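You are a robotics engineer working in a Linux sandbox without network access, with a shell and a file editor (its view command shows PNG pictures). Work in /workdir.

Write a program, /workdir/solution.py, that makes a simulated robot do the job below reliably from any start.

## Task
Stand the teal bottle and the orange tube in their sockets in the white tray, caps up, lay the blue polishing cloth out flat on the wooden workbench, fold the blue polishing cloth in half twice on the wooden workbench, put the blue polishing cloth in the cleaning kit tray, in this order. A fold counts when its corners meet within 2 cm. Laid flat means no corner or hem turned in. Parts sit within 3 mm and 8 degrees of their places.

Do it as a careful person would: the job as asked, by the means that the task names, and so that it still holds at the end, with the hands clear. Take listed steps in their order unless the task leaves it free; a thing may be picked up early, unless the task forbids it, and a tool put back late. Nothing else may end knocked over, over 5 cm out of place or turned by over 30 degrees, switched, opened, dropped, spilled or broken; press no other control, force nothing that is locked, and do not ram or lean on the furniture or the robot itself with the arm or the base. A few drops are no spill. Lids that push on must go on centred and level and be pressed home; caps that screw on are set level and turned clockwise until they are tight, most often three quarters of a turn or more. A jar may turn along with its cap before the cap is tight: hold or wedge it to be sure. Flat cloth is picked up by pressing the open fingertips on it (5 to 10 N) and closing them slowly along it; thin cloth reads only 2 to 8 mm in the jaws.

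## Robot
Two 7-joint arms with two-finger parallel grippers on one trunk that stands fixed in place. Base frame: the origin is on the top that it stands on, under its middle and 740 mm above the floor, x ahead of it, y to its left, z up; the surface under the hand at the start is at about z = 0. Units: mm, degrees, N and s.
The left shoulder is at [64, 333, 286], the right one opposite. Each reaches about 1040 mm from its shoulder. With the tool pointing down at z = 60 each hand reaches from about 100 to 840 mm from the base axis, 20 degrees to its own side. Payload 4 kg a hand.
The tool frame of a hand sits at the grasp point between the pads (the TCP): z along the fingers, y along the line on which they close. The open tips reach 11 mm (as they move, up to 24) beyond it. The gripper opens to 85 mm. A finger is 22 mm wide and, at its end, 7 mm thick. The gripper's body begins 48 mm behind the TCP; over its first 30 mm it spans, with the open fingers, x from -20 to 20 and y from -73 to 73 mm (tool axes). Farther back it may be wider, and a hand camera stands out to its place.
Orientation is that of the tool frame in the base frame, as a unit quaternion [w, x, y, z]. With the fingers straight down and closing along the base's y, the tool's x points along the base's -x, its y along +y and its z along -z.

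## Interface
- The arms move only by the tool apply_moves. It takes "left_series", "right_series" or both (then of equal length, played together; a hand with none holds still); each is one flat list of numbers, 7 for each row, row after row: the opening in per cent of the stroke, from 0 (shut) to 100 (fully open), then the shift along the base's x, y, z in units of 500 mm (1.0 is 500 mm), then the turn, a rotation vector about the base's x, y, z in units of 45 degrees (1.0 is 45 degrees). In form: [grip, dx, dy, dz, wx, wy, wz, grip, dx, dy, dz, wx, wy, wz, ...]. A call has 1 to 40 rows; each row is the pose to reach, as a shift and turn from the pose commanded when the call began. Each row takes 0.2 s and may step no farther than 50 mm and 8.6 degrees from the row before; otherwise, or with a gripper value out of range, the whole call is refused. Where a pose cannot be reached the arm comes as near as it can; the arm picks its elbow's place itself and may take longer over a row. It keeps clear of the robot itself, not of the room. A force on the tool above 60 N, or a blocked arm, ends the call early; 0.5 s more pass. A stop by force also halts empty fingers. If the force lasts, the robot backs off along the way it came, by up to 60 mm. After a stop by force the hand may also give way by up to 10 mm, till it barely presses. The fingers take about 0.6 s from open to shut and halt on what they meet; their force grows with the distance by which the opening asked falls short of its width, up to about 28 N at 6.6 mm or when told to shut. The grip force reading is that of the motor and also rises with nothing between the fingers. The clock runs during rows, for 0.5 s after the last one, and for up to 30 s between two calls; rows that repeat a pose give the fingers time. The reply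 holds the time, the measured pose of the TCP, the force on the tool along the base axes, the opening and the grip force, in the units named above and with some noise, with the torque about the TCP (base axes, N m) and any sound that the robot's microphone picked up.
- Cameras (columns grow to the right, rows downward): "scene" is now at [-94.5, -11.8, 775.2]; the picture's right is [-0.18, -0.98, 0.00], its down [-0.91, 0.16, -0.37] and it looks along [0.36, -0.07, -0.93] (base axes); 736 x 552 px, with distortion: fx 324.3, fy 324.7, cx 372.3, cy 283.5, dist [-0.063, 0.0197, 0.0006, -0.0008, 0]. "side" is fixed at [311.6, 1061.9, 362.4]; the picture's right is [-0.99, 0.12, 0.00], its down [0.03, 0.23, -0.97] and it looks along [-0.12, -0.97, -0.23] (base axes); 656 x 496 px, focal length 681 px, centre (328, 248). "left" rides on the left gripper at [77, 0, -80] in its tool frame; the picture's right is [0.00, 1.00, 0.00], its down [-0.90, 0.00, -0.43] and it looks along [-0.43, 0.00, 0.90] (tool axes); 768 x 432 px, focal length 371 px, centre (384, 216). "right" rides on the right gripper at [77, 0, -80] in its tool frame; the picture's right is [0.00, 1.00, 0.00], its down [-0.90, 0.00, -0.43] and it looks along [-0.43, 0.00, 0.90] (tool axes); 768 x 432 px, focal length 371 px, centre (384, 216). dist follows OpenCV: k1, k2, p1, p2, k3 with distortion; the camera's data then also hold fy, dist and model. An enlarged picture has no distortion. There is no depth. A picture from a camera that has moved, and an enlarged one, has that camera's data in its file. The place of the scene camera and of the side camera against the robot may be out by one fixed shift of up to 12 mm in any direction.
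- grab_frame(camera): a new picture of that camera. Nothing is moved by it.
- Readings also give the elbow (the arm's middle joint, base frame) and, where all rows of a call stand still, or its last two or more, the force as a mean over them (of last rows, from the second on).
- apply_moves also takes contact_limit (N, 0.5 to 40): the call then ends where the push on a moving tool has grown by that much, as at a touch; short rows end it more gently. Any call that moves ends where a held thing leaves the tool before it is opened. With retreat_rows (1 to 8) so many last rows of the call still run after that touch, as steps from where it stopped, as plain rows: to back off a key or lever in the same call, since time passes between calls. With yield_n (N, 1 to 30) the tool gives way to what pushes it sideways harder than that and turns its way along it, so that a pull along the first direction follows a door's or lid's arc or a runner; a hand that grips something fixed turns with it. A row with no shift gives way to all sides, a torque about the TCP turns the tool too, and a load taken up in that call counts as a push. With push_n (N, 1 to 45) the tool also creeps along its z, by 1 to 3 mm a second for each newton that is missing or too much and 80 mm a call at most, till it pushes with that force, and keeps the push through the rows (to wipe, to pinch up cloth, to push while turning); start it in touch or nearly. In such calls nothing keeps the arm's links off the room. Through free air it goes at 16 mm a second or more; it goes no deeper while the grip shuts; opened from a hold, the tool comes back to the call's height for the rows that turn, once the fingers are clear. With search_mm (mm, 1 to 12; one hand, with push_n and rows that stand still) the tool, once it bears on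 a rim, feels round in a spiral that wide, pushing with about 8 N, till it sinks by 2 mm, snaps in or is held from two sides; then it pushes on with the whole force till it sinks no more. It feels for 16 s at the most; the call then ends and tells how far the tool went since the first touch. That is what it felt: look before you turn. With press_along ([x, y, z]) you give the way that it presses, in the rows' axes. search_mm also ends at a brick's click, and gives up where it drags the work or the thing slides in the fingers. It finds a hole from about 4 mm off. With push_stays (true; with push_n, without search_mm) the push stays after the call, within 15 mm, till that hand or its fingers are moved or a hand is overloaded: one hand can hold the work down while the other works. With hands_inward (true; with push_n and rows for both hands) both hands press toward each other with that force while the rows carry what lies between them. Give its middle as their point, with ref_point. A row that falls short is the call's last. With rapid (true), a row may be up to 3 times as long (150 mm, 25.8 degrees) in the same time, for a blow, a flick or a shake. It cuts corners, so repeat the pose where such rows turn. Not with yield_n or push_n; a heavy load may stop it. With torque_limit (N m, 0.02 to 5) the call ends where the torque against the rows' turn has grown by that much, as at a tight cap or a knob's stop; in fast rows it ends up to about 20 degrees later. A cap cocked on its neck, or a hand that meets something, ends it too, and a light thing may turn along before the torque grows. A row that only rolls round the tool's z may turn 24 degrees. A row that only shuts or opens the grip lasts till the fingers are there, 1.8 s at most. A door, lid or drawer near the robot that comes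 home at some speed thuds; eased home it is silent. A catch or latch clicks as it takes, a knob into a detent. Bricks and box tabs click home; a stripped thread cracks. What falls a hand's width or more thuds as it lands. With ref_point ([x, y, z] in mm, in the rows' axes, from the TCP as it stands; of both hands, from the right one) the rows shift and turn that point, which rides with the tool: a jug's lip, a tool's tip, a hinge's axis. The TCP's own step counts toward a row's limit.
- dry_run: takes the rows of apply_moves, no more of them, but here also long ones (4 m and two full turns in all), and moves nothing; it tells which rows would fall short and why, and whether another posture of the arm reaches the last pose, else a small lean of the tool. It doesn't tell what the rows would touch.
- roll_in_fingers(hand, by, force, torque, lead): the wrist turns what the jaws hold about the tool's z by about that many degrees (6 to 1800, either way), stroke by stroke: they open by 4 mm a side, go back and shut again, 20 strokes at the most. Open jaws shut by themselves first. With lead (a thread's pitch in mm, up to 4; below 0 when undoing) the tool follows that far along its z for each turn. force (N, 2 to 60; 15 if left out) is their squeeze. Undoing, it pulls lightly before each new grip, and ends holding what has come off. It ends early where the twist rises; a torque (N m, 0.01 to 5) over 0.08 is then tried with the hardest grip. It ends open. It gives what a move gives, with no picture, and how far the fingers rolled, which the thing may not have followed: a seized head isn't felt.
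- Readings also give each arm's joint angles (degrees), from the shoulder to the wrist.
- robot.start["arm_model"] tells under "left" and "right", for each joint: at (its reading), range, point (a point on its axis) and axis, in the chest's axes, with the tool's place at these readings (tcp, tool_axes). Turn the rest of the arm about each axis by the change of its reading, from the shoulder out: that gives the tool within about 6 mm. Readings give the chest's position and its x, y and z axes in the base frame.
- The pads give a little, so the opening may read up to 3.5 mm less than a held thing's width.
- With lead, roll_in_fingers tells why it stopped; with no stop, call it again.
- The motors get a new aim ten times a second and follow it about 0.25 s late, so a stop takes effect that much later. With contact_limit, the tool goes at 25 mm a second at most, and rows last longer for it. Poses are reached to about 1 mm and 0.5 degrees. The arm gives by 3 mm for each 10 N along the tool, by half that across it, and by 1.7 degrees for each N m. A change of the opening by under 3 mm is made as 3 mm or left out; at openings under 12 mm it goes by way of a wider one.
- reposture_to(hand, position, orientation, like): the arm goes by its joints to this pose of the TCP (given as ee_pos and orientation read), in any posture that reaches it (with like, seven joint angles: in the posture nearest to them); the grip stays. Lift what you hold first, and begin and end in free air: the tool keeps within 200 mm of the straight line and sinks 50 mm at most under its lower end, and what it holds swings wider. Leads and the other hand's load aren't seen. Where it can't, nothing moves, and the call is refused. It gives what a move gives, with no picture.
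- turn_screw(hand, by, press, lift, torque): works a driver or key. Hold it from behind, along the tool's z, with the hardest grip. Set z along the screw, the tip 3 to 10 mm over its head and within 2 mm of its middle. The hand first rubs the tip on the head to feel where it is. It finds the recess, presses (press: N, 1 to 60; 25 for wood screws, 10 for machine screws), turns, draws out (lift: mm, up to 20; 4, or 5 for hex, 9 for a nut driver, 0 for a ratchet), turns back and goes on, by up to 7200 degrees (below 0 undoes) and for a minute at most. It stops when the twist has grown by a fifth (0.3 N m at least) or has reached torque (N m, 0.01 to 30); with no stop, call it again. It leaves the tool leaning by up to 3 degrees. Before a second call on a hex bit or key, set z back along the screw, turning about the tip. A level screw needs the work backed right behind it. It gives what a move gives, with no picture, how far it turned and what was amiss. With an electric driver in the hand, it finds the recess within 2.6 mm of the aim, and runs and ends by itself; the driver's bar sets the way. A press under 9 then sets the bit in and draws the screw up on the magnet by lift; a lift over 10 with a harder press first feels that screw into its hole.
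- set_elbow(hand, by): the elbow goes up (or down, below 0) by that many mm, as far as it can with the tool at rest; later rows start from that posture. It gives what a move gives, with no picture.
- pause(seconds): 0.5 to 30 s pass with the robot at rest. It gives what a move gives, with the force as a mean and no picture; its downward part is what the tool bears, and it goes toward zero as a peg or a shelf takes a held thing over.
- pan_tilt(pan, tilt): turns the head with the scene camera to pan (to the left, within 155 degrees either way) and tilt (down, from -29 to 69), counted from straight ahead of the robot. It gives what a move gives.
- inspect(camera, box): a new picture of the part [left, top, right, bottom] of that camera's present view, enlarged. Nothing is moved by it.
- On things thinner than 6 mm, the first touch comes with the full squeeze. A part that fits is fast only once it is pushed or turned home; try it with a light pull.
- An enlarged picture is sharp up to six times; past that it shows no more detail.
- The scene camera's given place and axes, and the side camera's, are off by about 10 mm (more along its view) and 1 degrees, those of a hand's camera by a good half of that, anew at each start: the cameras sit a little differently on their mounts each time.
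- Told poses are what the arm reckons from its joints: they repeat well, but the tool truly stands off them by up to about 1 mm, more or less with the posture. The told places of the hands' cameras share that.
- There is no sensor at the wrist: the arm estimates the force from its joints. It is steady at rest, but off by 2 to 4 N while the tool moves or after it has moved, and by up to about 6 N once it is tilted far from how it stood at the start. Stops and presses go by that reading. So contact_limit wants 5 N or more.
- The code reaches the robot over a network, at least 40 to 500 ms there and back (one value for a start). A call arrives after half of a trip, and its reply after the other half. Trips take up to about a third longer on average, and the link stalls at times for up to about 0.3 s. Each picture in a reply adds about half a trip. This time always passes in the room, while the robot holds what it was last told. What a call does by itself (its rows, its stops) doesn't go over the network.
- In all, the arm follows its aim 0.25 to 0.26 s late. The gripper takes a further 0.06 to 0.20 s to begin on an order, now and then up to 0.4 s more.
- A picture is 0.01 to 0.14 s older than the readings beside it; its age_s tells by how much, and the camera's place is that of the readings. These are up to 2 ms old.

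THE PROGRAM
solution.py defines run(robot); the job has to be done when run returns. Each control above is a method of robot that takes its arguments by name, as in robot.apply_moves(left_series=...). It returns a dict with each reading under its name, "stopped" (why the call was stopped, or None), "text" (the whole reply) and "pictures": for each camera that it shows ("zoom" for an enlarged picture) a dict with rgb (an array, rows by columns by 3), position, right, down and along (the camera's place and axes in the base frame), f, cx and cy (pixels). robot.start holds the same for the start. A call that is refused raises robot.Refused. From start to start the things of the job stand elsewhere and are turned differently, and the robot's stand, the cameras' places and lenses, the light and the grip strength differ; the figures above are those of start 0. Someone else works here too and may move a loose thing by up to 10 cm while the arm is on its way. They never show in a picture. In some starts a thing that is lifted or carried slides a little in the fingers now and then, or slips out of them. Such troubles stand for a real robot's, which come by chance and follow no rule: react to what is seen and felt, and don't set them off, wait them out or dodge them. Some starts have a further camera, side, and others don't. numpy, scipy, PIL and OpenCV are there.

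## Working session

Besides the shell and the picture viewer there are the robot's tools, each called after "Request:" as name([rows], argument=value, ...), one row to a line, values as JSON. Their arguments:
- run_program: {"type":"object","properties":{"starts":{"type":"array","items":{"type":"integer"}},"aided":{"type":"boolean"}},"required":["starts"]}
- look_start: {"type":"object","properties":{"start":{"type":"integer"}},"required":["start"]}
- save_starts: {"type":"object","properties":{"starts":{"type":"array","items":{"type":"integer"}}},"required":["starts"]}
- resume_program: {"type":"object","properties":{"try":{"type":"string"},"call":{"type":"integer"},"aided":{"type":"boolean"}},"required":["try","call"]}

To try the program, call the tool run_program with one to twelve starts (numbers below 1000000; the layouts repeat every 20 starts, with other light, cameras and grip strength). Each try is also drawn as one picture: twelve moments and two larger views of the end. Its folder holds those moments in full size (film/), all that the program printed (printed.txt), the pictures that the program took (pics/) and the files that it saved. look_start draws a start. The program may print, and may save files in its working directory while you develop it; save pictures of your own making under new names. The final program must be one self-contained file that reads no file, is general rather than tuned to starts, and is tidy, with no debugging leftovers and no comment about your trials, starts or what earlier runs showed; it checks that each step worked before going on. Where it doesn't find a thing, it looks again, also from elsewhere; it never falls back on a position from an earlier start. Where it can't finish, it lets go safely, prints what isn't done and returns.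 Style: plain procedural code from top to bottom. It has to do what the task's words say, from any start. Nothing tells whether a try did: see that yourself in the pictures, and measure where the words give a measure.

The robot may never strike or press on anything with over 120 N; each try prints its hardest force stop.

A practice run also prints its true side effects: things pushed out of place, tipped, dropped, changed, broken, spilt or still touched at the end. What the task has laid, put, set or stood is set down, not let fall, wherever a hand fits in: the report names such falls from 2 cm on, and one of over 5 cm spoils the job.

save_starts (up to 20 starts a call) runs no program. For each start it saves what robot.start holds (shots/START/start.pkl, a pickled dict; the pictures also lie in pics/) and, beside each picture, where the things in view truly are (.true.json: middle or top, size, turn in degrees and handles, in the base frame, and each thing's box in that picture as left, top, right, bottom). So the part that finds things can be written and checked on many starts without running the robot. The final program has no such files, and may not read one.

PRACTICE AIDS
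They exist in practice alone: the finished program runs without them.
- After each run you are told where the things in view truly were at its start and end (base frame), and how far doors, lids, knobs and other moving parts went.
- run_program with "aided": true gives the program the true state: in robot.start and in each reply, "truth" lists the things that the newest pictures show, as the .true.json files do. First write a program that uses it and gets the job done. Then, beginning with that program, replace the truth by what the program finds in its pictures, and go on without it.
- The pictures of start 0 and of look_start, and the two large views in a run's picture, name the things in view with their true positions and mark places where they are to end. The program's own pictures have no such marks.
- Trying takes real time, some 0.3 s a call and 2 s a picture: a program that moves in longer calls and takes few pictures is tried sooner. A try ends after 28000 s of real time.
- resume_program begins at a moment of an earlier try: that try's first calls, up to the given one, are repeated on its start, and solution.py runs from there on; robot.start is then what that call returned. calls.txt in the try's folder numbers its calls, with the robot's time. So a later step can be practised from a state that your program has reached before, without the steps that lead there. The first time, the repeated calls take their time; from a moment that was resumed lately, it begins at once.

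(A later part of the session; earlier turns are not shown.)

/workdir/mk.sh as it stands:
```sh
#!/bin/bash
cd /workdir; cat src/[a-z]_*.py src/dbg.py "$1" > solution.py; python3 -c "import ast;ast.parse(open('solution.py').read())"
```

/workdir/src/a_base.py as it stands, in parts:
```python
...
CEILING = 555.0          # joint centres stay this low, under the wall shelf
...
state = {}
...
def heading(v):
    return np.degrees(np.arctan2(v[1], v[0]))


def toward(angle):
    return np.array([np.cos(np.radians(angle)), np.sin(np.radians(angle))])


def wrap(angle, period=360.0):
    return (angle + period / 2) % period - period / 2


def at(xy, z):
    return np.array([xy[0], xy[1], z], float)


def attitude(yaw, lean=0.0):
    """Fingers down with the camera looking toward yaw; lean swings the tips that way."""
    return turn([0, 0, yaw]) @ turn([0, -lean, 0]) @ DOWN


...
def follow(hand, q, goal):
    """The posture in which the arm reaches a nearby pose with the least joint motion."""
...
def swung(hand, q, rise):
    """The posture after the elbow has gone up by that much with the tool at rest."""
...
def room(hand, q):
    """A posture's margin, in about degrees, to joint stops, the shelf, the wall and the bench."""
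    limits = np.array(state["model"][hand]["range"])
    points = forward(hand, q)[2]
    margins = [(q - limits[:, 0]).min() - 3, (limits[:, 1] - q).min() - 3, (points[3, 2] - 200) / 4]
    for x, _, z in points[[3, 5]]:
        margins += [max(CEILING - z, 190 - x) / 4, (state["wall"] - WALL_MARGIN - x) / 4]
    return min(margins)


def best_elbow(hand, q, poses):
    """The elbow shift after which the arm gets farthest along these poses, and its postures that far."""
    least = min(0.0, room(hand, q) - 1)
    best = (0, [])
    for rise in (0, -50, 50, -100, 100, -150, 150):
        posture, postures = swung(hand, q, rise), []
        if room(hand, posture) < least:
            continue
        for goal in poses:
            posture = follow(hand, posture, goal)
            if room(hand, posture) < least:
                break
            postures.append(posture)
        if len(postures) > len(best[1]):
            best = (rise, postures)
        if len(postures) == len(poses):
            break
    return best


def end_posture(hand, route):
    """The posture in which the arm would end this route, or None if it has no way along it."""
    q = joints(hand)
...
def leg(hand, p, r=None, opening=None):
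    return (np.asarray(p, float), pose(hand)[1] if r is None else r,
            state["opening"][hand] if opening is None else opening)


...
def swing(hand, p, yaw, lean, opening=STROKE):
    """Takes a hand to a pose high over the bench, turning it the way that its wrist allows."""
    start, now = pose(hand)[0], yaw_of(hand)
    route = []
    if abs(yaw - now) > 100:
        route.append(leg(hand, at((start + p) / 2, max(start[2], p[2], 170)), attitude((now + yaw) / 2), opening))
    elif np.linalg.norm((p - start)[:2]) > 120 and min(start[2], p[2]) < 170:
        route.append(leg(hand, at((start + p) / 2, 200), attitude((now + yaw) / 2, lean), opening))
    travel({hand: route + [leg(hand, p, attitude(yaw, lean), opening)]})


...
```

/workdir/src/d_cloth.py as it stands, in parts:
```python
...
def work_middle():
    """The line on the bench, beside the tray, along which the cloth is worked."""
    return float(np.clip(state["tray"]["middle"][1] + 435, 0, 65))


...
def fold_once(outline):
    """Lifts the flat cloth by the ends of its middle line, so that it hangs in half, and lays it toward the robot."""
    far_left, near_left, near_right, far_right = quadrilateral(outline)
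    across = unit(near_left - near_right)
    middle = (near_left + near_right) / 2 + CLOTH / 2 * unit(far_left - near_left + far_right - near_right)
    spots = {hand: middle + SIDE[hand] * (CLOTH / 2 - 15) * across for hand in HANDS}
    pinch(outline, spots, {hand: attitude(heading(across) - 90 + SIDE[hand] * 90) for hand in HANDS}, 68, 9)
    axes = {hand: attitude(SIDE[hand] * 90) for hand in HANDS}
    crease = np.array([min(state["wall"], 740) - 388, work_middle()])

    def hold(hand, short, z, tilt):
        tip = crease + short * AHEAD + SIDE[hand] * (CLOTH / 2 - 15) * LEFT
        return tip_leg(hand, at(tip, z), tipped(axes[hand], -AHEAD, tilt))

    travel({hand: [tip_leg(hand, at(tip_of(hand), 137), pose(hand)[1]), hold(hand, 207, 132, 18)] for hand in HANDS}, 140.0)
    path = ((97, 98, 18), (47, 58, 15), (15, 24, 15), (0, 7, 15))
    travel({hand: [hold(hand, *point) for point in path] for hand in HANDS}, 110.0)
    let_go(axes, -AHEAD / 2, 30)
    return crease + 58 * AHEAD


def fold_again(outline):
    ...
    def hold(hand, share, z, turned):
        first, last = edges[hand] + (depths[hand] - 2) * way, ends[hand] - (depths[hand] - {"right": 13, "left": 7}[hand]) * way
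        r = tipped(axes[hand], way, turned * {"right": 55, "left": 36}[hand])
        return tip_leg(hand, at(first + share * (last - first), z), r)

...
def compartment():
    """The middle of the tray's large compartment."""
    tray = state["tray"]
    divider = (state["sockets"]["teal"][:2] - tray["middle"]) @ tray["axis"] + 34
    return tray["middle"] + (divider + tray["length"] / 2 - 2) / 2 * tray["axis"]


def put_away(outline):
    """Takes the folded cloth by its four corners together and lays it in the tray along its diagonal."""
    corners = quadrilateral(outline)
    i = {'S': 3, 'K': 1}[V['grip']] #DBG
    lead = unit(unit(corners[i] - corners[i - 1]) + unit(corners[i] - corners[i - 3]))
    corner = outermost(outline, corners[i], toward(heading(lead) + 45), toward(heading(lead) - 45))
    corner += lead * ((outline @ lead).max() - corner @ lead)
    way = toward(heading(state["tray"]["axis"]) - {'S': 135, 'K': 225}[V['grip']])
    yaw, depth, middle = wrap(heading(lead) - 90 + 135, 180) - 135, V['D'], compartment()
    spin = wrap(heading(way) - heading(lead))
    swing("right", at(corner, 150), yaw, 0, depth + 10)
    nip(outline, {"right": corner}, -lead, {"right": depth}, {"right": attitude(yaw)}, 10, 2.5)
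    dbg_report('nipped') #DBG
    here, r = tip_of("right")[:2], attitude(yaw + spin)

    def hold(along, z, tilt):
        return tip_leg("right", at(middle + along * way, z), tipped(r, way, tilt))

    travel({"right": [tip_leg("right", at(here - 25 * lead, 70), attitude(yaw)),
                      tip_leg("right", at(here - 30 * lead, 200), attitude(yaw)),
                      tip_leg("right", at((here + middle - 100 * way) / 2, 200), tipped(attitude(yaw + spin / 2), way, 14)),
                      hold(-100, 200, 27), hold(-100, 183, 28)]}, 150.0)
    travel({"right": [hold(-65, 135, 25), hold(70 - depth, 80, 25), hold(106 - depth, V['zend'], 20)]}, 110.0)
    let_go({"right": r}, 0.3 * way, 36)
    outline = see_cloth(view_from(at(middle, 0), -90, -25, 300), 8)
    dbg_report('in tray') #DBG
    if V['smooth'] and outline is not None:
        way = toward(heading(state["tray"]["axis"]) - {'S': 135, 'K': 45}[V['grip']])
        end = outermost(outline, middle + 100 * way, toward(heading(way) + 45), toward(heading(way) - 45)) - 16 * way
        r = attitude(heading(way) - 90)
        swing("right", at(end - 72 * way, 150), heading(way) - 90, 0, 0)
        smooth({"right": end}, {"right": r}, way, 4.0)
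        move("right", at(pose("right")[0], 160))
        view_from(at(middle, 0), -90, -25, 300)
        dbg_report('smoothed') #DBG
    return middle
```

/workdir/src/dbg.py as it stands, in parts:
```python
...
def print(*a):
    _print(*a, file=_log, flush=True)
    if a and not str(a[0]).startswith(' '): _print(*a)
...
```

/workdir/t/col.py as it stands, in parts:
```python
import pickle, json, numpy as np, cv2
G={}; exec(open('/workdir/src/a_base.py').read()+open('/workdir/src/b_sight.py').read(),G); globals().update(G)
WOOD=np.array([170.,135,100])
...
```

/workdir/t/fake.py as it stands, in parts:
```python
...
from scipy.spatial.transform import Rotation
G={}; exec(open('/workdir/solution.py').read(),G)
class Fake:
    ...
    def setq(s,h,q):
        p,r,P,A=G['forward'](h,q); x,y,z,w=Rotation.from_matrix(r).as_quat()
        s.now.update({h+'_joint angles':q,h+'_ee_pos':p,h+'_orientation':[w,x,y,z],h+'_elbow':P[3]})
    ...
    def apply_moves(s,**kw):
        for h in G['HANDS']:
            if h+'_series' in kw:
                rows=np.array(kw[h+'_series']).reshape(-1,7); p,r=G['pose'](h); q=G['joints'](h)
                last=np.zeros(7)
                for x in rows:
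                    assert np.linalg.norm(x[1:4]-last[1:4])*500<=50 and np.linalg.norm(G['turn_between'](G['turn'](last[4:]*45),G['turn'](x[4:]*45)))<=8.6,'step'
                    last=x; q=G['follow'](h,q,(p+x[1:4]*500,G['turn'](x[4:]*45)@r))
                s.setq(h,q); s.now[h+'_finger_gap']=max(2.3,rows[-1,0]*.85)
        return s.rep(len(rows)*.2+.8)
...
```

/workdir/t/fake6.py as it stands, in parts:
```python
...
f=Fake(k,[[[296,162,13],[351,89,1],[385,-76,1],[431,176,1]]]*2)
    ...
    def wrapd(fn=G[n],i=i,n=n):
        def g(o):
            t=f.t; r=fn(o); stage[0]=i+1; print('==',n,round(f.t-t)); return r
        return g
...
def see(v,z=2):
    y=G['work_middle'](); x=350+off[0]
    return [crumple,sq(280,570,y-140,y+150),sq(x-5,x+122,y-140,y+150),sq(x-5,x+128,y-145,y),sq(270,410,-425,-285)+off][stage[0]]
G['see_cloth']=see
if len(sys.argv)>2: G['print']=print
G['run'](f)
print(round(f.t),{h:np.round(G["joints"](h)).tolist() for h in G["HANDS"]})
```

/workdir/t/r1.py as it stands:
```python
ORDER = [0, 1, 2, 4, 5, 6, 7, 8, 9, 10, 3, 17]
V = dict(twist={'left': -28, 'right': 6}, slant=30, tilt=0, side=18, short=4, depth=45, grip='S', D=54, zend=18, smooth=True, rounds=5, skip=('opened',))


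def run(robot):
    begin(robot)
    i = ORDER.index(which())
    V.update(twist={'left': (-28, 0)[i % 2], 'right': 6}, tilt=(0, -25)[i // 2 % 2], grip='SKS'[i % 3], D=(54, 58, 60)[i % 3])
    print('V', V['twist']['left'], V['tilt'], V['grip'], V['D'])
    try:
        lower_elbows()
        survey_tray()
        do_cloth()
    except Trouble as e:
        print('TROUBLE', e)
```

```bash
cd /workdir && python3 - <<'EOF'
s=open('src/d_cloth.py').read()
s=s.replace("""    way = toward(heading(state["tray"]["axis"]) - {'S': 135, 'K': 225}[V['grip']])
    yaw, depth, middle = wrap(heading(lead) - 90 + 135, 180) - 135, V['D'], compartment()
    spin = wrap(heading(way) - heading(lead))
""","""    way = toward(heading(state["tray"]["axis"]) - 135)
    yaw, depth, middle = heading(lead) - 90, V['D'], compartment()
    spin = heading(way) - heading(lead)
""")
s=s.replace("""    if V['smooth'] and outline is not None:
        way = toward(heading(state["tray"]["axis"]) - {'S': 135, 'K': 45}[V['grip']])
""","""    if V['grip'] == 'S' and outline is not None:
""")
s=s.replace("+ 435, 0, 65))","+ 420, -15, 45))").replace("740) - 388","740) - 380")
open('src/d_cloth.py','w').write(s)
s=open('src/a_base.py').read()
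s=s.replace('''    least = min(0.0, room(hand, q) - 1)
    best = (0, [])
    for rise in (0, -50, 50, -100, 100, -150, 150):
        posture, postures = swung(hand, q, rise), []
        if room(hand, posture) < least:
            continue
        for goal in poses:
            posture = follow(hand, posture, goal)
            if room(hand, posture) < least:
                break
            postures.append(posture)
        if len(postures) > len(best[1]):
            best = (rise, postures)
        if len(postures) == len(poses):
            break
    return best
''','''    best = (0, [])
    for least in (min(0.0, room(hand, q) - 0.5), min(-4.0, room(hand, q) - 0.5)):
        for rise in (0, -50, 50, -100, 100, -150, 150):
            posture, postures = swung(hand, q, rise), []
            if room(hand, posture) < least:
                continue
            for goal in poses:
                posture = follow(hand, posture, goal)
                if room(hand, posture) < least:
                    break
                postures.append(posture)
            if len(postures) == len(poses):
                return rise, postures
            if len(postures) > len(best[1]):
                best = (rise, postures)
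        if best[1]:
            break
    return best
''')
open('src/a_base.py','w').write(s)
EOF
./mk.sh t/r1.py; cd /tmp; for k in 0 1 2 4 3 17; do echo "--- $k"; python3 /workdir/t/fake6.py $k 2>&1 | grep -v -E "^(nipped|laid|flat|half|quarters|held|in tray|smoothed|shape|corners|apart|reach)" | tail -12 | tr '\n' ' '; grep -c elbow log.txt; done
```

```text
--- 0
V -28 0 S 54 == spread 20 == fold_once 21 == fold_again 38 == put_away 36 155 {'left': [-62.0, 64.0, -113.0, 126.0, 56.0, 91.0, 90.0], 'right': [-76.0, 80.0, -119.0, 117.0, 51.0, 91.0, 39.0]} 9
--- 1
V 0 0 K 58 == spread 20 == fold_once 21 == fold_again 37 Working on the cloth (quarters): an arm has no way to its next pose again x -55 0 34 80 y 73 0 -165 87 z 13 1 1 1 = 256 / 256 t126 Working on the cloth (quarters): an arm has no way to its next pose TROUBLE the cloth is not lying folded in the tray 133 {'left': [-61.0, 65.0, -113.0, 126.0, 56.0, 92.0, 89.0], 'right': [-72.0, 86.0, -126.0, 117.0, 53.0, 99.0, 32.0]} 9
--- 2
V -28 -25 S 60 == spread 21 == fold_once 19 == fold_again 37 == put_away 36 153 {'left': [-60.0, 66.0, -114.0, 126.0, 56.0, 94.0, 88.0], 'right': [-76.0, 80.0, -118.0, 117.0, 50.0, 91.0, 39.0]} 8
--- 4
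V 0 -25 S 54 == spread 21 == fold_once 19 == fold_again 38 == put_away 36 153 {'left': [-62.0, 63.0, -112.0, 126.0, 56.0, 91.0, 90.0], 'right': [-76.0, 80.0, -118.0, 117.0, 50.0, 90.0, 40.0]} 8
--- 3
V -28 -25 K 58 == spread 21 == fold_once 19 == fold_again 33 Working on the cloth (quarters): an arm has no way to its next pose again x -55 0 34 80 y 73 0 -165 87 z 13 1 1 1 = 256 / 256 t121 Working on the cloth (quarters): an arm has no way to its next pose TROUBLE the cloth is not lying folded in the tray 128 {'left': [-65.0, 57.0, -108.0, 126.0, 54.0, 84.0, 96.0], 'right': [-68.0, 82.0, -122.0, 121.0, 53.0, 90.0, 27.0]} 6
--- 17
V 0 -25 S 60 == spread 21 == fold_once 22 Working on the cloth (half): an arm has no way to its next pose The left hand could not go down: an arm has no way to its next pose Working on the cloth (half): an arm has no way to its next pose Working on the cloth (half): an arm has no way to its next pose TROUBLE the cloth is not lying folded in the tray 136 {'left': [33.0, 12.0, -7.0, 117.0, 2.0, 51.0, 138.0], 'right': [24.0, 59.0, -72.0, 69.0, 55.0, 87.0, -86.0]} 7
```

```bash
cd /tmp; python3 /workdir/t/fake6.py 17 v 2>&1 | grep -v TRUTH | sed -n '/== spread/,/Working/p' | cut -c1-150; python3 /workdir/t/fake6.py 1 v 2>&1 | grep -v TRUTH | sed -n '/== fold_again/,/Working/p' | cut -c1-150
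```

```text
== spread 21
  t52 r p[ 448 -134  241] g85.0 F[0 0 0] el435 l p[373 315 159] g85.0 F[0 0 0] el522 
  t54 r p[ 425 -133  283] g85.0 F[0 0 0] el456 l p[330 370 180] g85.0 F[0 0 0] el521 
shape [290. 290. 290. 290.] 0 wall 688
flat 296 162 13 351 89 1 385 -76 1 431 176 1 sides 136 92 168 256 open 0 top 0
  elbow left -50 9 9
  t58 l p[425 120  77] g68.0 F[0 0 0] el510 r p[ 425 -140   77] g68.0 F[0 0 0] el481 
  t60 l p[425 120  24] g68.0 F[0 0 0] el480 r p[ 425 -140   24] g68.0 F[0 0 0] el449 
  t62 l p[425 120  24] g2.3 F[0 0 0] el480 r p[ 425 -140   24] g2.3 F[0 0 0] el449 
  elbow left -50 8 8
  t67 l p[508 115 155] g2.3 F[0 0 0] el523 r p[ 508 -145  155] g2.3 F[0 0 0] el541 
  elbow right -50 13 14
  t72 l p[309 115  39] g2.3 F[0 0 0] el500 r p[ 309 -145   39] g2.3 F[0 0 0] el464 
  t73 l p[302 115  30] g2.3 F[0 0 0] el492 r p[ 302 -145   30] g2.3 F[0 0 0] el456 
  t74 l p[302 115  30] g30.0 F[0 0 0] el492 r p[ 302 -145   30] g30.0 F[0 0 0] el456 
  t76 l p[289 115 110] g30.0 F[0 0 0] el526 r p[ 289 -145  110] g30.0 F[0 0 0] el493 
== fold_once 22
  t78 r p[ 366 -133  283] g85.0 F[0 0 0] el414 l p[330 370 180] g85.0 F[0 0 0] el391 
shape [290. 127. 290. 127.] 0 wall 688
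half L 135 14 -12 R 34 -165 0 at 296 162 351 89
apart 89
  t81 r p[404 -85 170] g85.0 F[0 0 0] el549 l p[290 235 150] g85.0 F[0 0 0] el441 
  t83 r p[406 117  80] g53.2 F[0 0 0] el461 l p[313 119  81] g49.2 F[0 0 0] el410 
  t84 r p[406 117  29] g53.2 F[0 0 0] el434 l p[313 119  30] g49.2 F[0 0 0] el370 
  t87 r p[406  94  30] g2.3 F[0 0 0] el440 l p[313  97  30] g2.3 F[0 0 0] el366 
held [2.3, 2.3]
nipped x -55 0 34 80 y 73 0 -165 87 z 13 1 1 1 = 256 / 256 t87
  elbow left 100 16 16
  t93 l p[ 313 -135   40] g2.3 F[0 0 0] el356 r p[ 406 -138   35] g2.3 F[0 0 0] el237 
laid x -55 0 34 80 y 73 0 -165 87 z 13 1 1 1 = 256 / 256 t93
  t94 l p[ 313 -135   40] g24.0 F[0 0 0] el356 r p[ 406 -138   35] g24.0 F[0 0 0] el237 
  elbow left 100 8 11
  t98 l p[ 313 -137   81] g2.3 F[0 0 0] el548 r p[ 406 -136   78] g2.3 F[0 0 0] el464 
  t100 l p[ 313 -105   89] g2.3 F[0 0 0] el614 r p[ 406 -101   89] g2.3 F[0 0 0] el522 
  t101 r p[408 -77  79] g2.3 F[0 0 0] el513 l p[317 -81  79] g2.3 F[0 0 0] el625 
Working on the cloth (half): an arm has no way to its next pose
== fold_again 37
  t118 r p[ 404 -149  283] g85.0 F[0 0 0] el409 l p[330 370 180] g85.0 F[0 0 0] el470 
shape [145. 133. 145. 133.] 0 wall 738
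quarters x -55 0 34 80 y 73 0 -165 87 z 13 1 1 1 = 256 / 256 t117
  t119 r p[ 398 -131  283] g68.0 F[0 0 0] el428 
  t120 r p[ 392 -112  283] g68.0 F[0 0 0] el447 
Working on the cloth (quarters): an arm has no way to its next pose
```

```bash
cd /workdir && python3 - <<'EOF'
s=open('src/a_base.py').read()
s=s.replace('''    route = []
    if abs(yaw - now) > 100:
        route.append(leg(hand, at((start + p) / 2, max(start[2], p[2], 170)), attitude((now + yaw) / 2), opening))
    elif np.linalg.norm((p - start)[:2]) > 120 and min(start[2], p[2]) < 170:
        route.append(leg(hand, at((start + p) / 2, 200), attitude((now + yaw) / 2, lean), opening))
''','''    route = []
    if abs(yaw - now) > 100 or (np.linalg.norm((p - start)[:2]) > 120 and min(start[2], p[2]) < 170):
        route.append(leg(hand, at((start + p) / 2, 200), attitude((now + yaw) / 2, lean), opening))
''')
s=s.replace('margins += [max(CEILING - z, 190 - x) / 4,','margins += [(CEILING - z) / 4,')
open('src/a_base.py','w').write(s)
s=open('t/fake6.py').read()
s=s.replace("if len(sys.argv)>2:","""_be=G['best_elbow']
def be(h,q,poses):
    r=_be(h,q,poses)
    if len(sys.argv)>2 and (r[0] or len(r[1])<len(poses)):
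        for g in poses:
            q=G['follow'](h,q,g)
            if G['room'](h,q)<0: print('     binds',h,np.round(q),np.round(G['forward'](h,q)[2][[3,5]]).tolist()); break
    return r
G['best_elbow']=be
if len(sys.argv)>2:""")
open('t/fake6.py','w').write(s)
EOF
./mk.sh t/r1.py; cd /tmp; python3 /workdir/t/fake6.py 17 v 2>&1 | grep -v TRUTH | sed -n '/== fold_once/,/== fold_again/p' | cut -c1-150|head -40; for k in 0 1 2 4 3 17; do echo "--- $k"; python3 /workdir/t/fake6.py $k 2>&1 | grep -v -E "^(nipped|laid|flat|half|quarters|held|in tray|smoothed|shape|corners|apart|reach)" | tail -12 | tr '\n' ' '|cut -c1-250; grep -c elbow log.txt; done
```

```text
== fold_once 20
  t76 r p[ 366 -133  283] g85.0 F[0 0 0] el457 l p[330 370 180] g85.0 F[0 0 0] el391 
shape [290. 127. 290. 127.] 0 wall 688
half L 135 14 -12 R 34 -165 0 at 296 162 351 89
apart 89
     binds right [ -36.   50. -101.  115.   51.   61.  -19.] [[310.0, -526.0, 562.0], [357.0, -218.0, 523.0]]
  elbow right -50 9 9
  t81 r p[404 -85 170] g85.0 F[0 0 0] el542 l p[290 235 150] g85.0 F[0 0 0] el441 
  t83 r p[406 117  80] g53.2 F[0 0 0] el456 l p[313 119  81] g49.2 F[0 0 0] el410 
  t84 r p[406 117  29] g53.2 F[0 0 0] el429 l p[313 119  30] g49.2 F[0 0 0] el370 
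  t87 r p[406  94  30] g2.3 F[0 0 0] el435 l p[313  97  30] g2.3 F[0 0 0] el366 
held [2.3, 2.3]
nipped x -55 0 34 80 y 73 0 -165 87 z 13 1 1 1 = 256 / 256 t87
     binds left [ 46.  79. -75.  61.  72. 115.  78.] [[356.0, 43.0, 369.0], [280.0, -260.0, 333.0]]
  elbow left 100 16 16
  t93 l p[ 313 -135   40] g2.3 F[0 0 0] el356 r p[ 406 -138   35] g2.3 F[0 0 0] el230 
laid x -55 0 34 80 y 73 0 -165 87 z 13 1 1 1 = 256 / 256 t93
  t94 l p[ 313 -135   40] g24.0 F[0 0 0] el356 r p[ 406 -138   35] g24.0 F[0 0 0] el230 
     binds left [ 58.  82. -58.  38.  66. 114.  92.] [[286.0, -20.0, 351.0], [280.0, -328.0, 292.0]]
  elbow left 100 8 11
  t98 l p[ 313 -137   81] g2.3 F[0 0 0] el548 r p[ 406 -136   78] g2.3 F[0 0 0] el457 
     binds left [ 65.  47.  -3.  80.  14.  61. 106.] [[195.0, 55.0, 575.0], [280.0, -181.0, 386.0]]
Working on the cloth (half): an arm has no way to its next pose
     binds left [ 64.  49.  -4.  78.  12.  62. 107.] [[206.0, 48.0, 562.0], [292.0, -190.0, 376.0]]
  t99 l p[ 313 -135   72] g2.3 F[0 0 0] el562 
     binds left [ 60.  47.  -6.  83.  10.  54. 109.] [[219.0, 66.0, 572.0], [304.0, -161.0, 371.0]]
The left hand could not go down: an arm has no way to its next pose
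  t101 r p[ 404 -127   54] g2.3 F[0 0 0] el525 
  t102 l p[ 313 -135   72] g27.3 F[0 0 0] el562 
  t103 r p[ 404 -127   54] g27.3 F[0 0 0] el525 
     binds left [ 64.  47.  -4.  77.  12.  64. 108.] [[203.0, 55.0, 571.0], [292.0, -190.0, 395.0]]
  t104 l p[ 313 -135   91] g27.3 F[0 0 0] el570 
     binds left [ 64.  46.  -4.  76.  12.  67. 108.] [[200.0, 62.0, 578.0], [292.0, -190.0, 414.0]]
The left hand could not rise: an arm has no way to its next pose
     binds right [-14.  49. -75. 108.  53.  67. -81.] [[363.0, -415.0, 566.0], [404.0, -127.0, 446.0]]
  elbow right -50 5 5
  t108 r p[ 404 -127  190] g27.3 F[0 0 0] el544 
     binds left [ 61.  42.  -4.  86.  12.  59. 108.] [[202.0, 85.0, 597.0], [296.0, -144.0, 403.0]]
TROUBLE an arm has no way to its next pose
108 {'left': [64.0, 47.0, -4.0, 77.0, 12.0, 64.0, 108.0], 'right': [-17.0, 53.0, -89.0, 104.0, 54.0, 81.0, -84.0]}
--- 0
V -28 0 S 54 == spread 20 == fold_once 21 == fold_again 38 == put_away 36 155 {'left': [-62.0, 64.0, -113.0, 126.0, 56.0, 91.0, 90.0], 'right': [-76.0, 81.0, -119.0, 117.0, 51.0, 91.0, 39.0]} 
9
--- 1
V 0 0 K 58 == spread 20 == fold_once 21 == fold_again 37 == put_away 27 146 {'left': [-61.0, 65.0, -113.0, 126.0, 56.0, 92.0, 89.0], 'right': [-79.0, 74.0, -113.0, 117.0, 47.0, 84.0, 45.0]} 
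9
--- 2
V -28 -25 S 60 == spread 21 == fold_once 19 == fold_again 37 == put_away 36 153 {'left': [-60.0, 66.0, -114.0, 126.0, 56.0, 94.0, 88.0], 'right': [-76.0, 80.0, -119.0, 117.0, 51.0, 91.0, 39.0]} 
8
--- 4
V 0 -25 S 54 == spread 21 == fold_once 19 == fold_again 38 == put_away 36 153 {'left': [-62.0, 63.0, -112.0, 126.0, 56.0, 91.0, 90.0], 'right': [-76.0, 80.0, -119.0, 117.0, 51.0, 91.0, 39.0]} 
8
--- 3
V -28 -25 K 58 == spread 21 == fold_once 19 == fold_again 33 == put_away 29 146 {'left': [-65.0, 57.0, -108.0, 126.0, 54.0, 84.0, 96.0], 'right': [-71.0, 76.0, -117.0, 121.0, 50.0, 83.0, 33.0]} 
8
--- 17
V 0 -25 S 60 == spread 21 == fold_once 20 Working on the cloth (half): an arm has no way to its next pose The left hand could not go down: an arm has no way to its next pose The left hand could not rise: an arm has no way to its next pose TROUBLE an 
7
```

```bash
cd /workdir && python3 - <<'EOF'
s=open('src/d_cloth.py').read()
s=s.replace('{"right": 55, "left": 36}','{"right": 55, "left": 31}')
open('src/d_cloth.py','w').write(s)
s=open('src/a_base.py').read()
s=s.replace('(points[3, 2] - 200) / 4]','(points[3, 2] - 200) / 4, -15 - q[2]]')
open('src/a_base.py','w').write(s)
s=open('t/fake.py').read()
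s=s.replace("G={}; exec(open('/workdir/solution.py').read(),G)","""import os
_src=open('/workdir/solution.py').read()
for _a,_b in eval(os.environ.get('SUBS','[]')): assert _a in _src,_a; _src=_src.replace(_a,_b)
G={}; exec(_src,G)""")
s=s.replace("                s.setq(h,q); s.now[h+'_finger_gap']","                    if s.t>20: s.worst=min(getattr(s,'worst',(99,)),(round(G['room'](h,q),1),h,round(s.t)))\n                s.setq(h,q); s.now[h+'_finger_gap']")
open('t/fake.py','w').write(s)
s=open('t/fake6.py').read()
s=s.replace("x=350+off[0]","x=st.get('crease',350)").replace("stage[0]=i+1;","stage[0]=i+1; st.update(crease=r[0]-60 if i==1 else st.get('crease',0));").replace("print(round(f.t),{h:np.round(G[\"joints\"](h)).tolist() for h in G[\"HANDS\"]})","print('END',round(f.t),f.worst,'elbows',open('log.txt').read().count('elbow'),'troubles',open('log.txt').read().count('Working'))")
open('t/fake6.py','w').write(s)
EOF
./mk.sh t/r1.py; nproc; for k in 17 0; do for x in 310 330 350 365; do for y in 0 20 40; do ( mkdir -p /tmp/f$k$x$y; cd /tmp/f$k$x$y; echo "$k $x $y $(SUBS="[('min(state[\"wall\"], 740) - 380','$x'),('+ 420, -15, 45))','+ 420, $y, $y))')]" OMP_NUM_THREADS=1 python3 /workdir/t/fake6.py $k 2>&1 | tail -1)" ) & done; wait; done; done
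```

```text
2
17 310 20 END 153 (-0.9, 'left', 75) elbows 8 troubles 0
17 310 40 END 152 (-3.5, 'left', 75) elbows 7 troubles 0
17 310 0 END 152 (0.9, 'left', 86) elbows 8 troubles 0
17 330 0 END 152 (0.5, 'left', 86) elbows 8 troubles 0
17 330 20 END 153 (0.0, 'left', 63) elbows 8 troubles 0
17 330 40 END 148 (-1.0, 'left', 75) elbows 5 troubles 0
17 350 40 END 147 (0.1, 'left', 87) elbows 5 troubles 0
17 350 0 END 151 (0.8, 'left', 62) elbows 7 troubles 0
17 350 20 END 151 (1.3, 'right', 25) elbows 7 troubles 0
17 365 0 END 151 (1.1, 'left', 62) elbows 7 troubles 0
17 365 20 END 151 (1.3, 'right', 25) elbows 7 troubles 0
17 365 40 END 151 (1.9, 'left', 30) elbows 7 troubles 0
0 310 40 END 157 (-3.5, 'left', 76) elbows 10 troubles 0
0 310 20 END 156 (-0.8, 'left', 78) elbows 10 troubles 0
0 310 0 END 156 (0.7, 'right', 72) elbows 10 troubles 0
0 330 40 END 155 (-1.0, 'left', 76) elbows 9 troubles 0
0 330 20 END 154 (0.1, 'right', 125) elbows 9 troubles 0
0 330 0 END 154 (0.1, 'right', 126) elbows 9 troubles 0
0 350 40 END 150 (0.7, 'right', 25) elbows 7 troubles 0
0 350 20 END 150 (1.3, 'left', 69) elbows 7 troubles 0
0 350 0 END 151 (1.1, 'left', 70) elbows 7 troubles 0
0 365 0 END 151 (1.7, 'left', 55) elbows 7 troubles 0
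0 365 40 END 150 (0.7, 'right', 25) elbows 7 troubles 0
0 365 20 END 150 (2.0, 'left', 25) elbows 7 troubles 0
```

```bash
cd /workdir && python3 - <<'EOF'
s=open('src/d_cloth.py').read()
s=s.replace('np.array([min(state["wall"], 740) - 380, work_middle()])','np.array([360.0, work_middle()])').replace("+ 420, -15, 45))","+ 420, 20, 45))")
open('src/d_cloth.py','w').write(s)
EOF
sed -i 's/rounds=5/rounds=5/' t/r1.py; ./mk.sh t/r1.py; cd /tmp; python3 /workdir/t/fake6.py 3 | tail -1
```

```text
END 142 (0.3, 'left', 67) elbows 6 troubles 0
```

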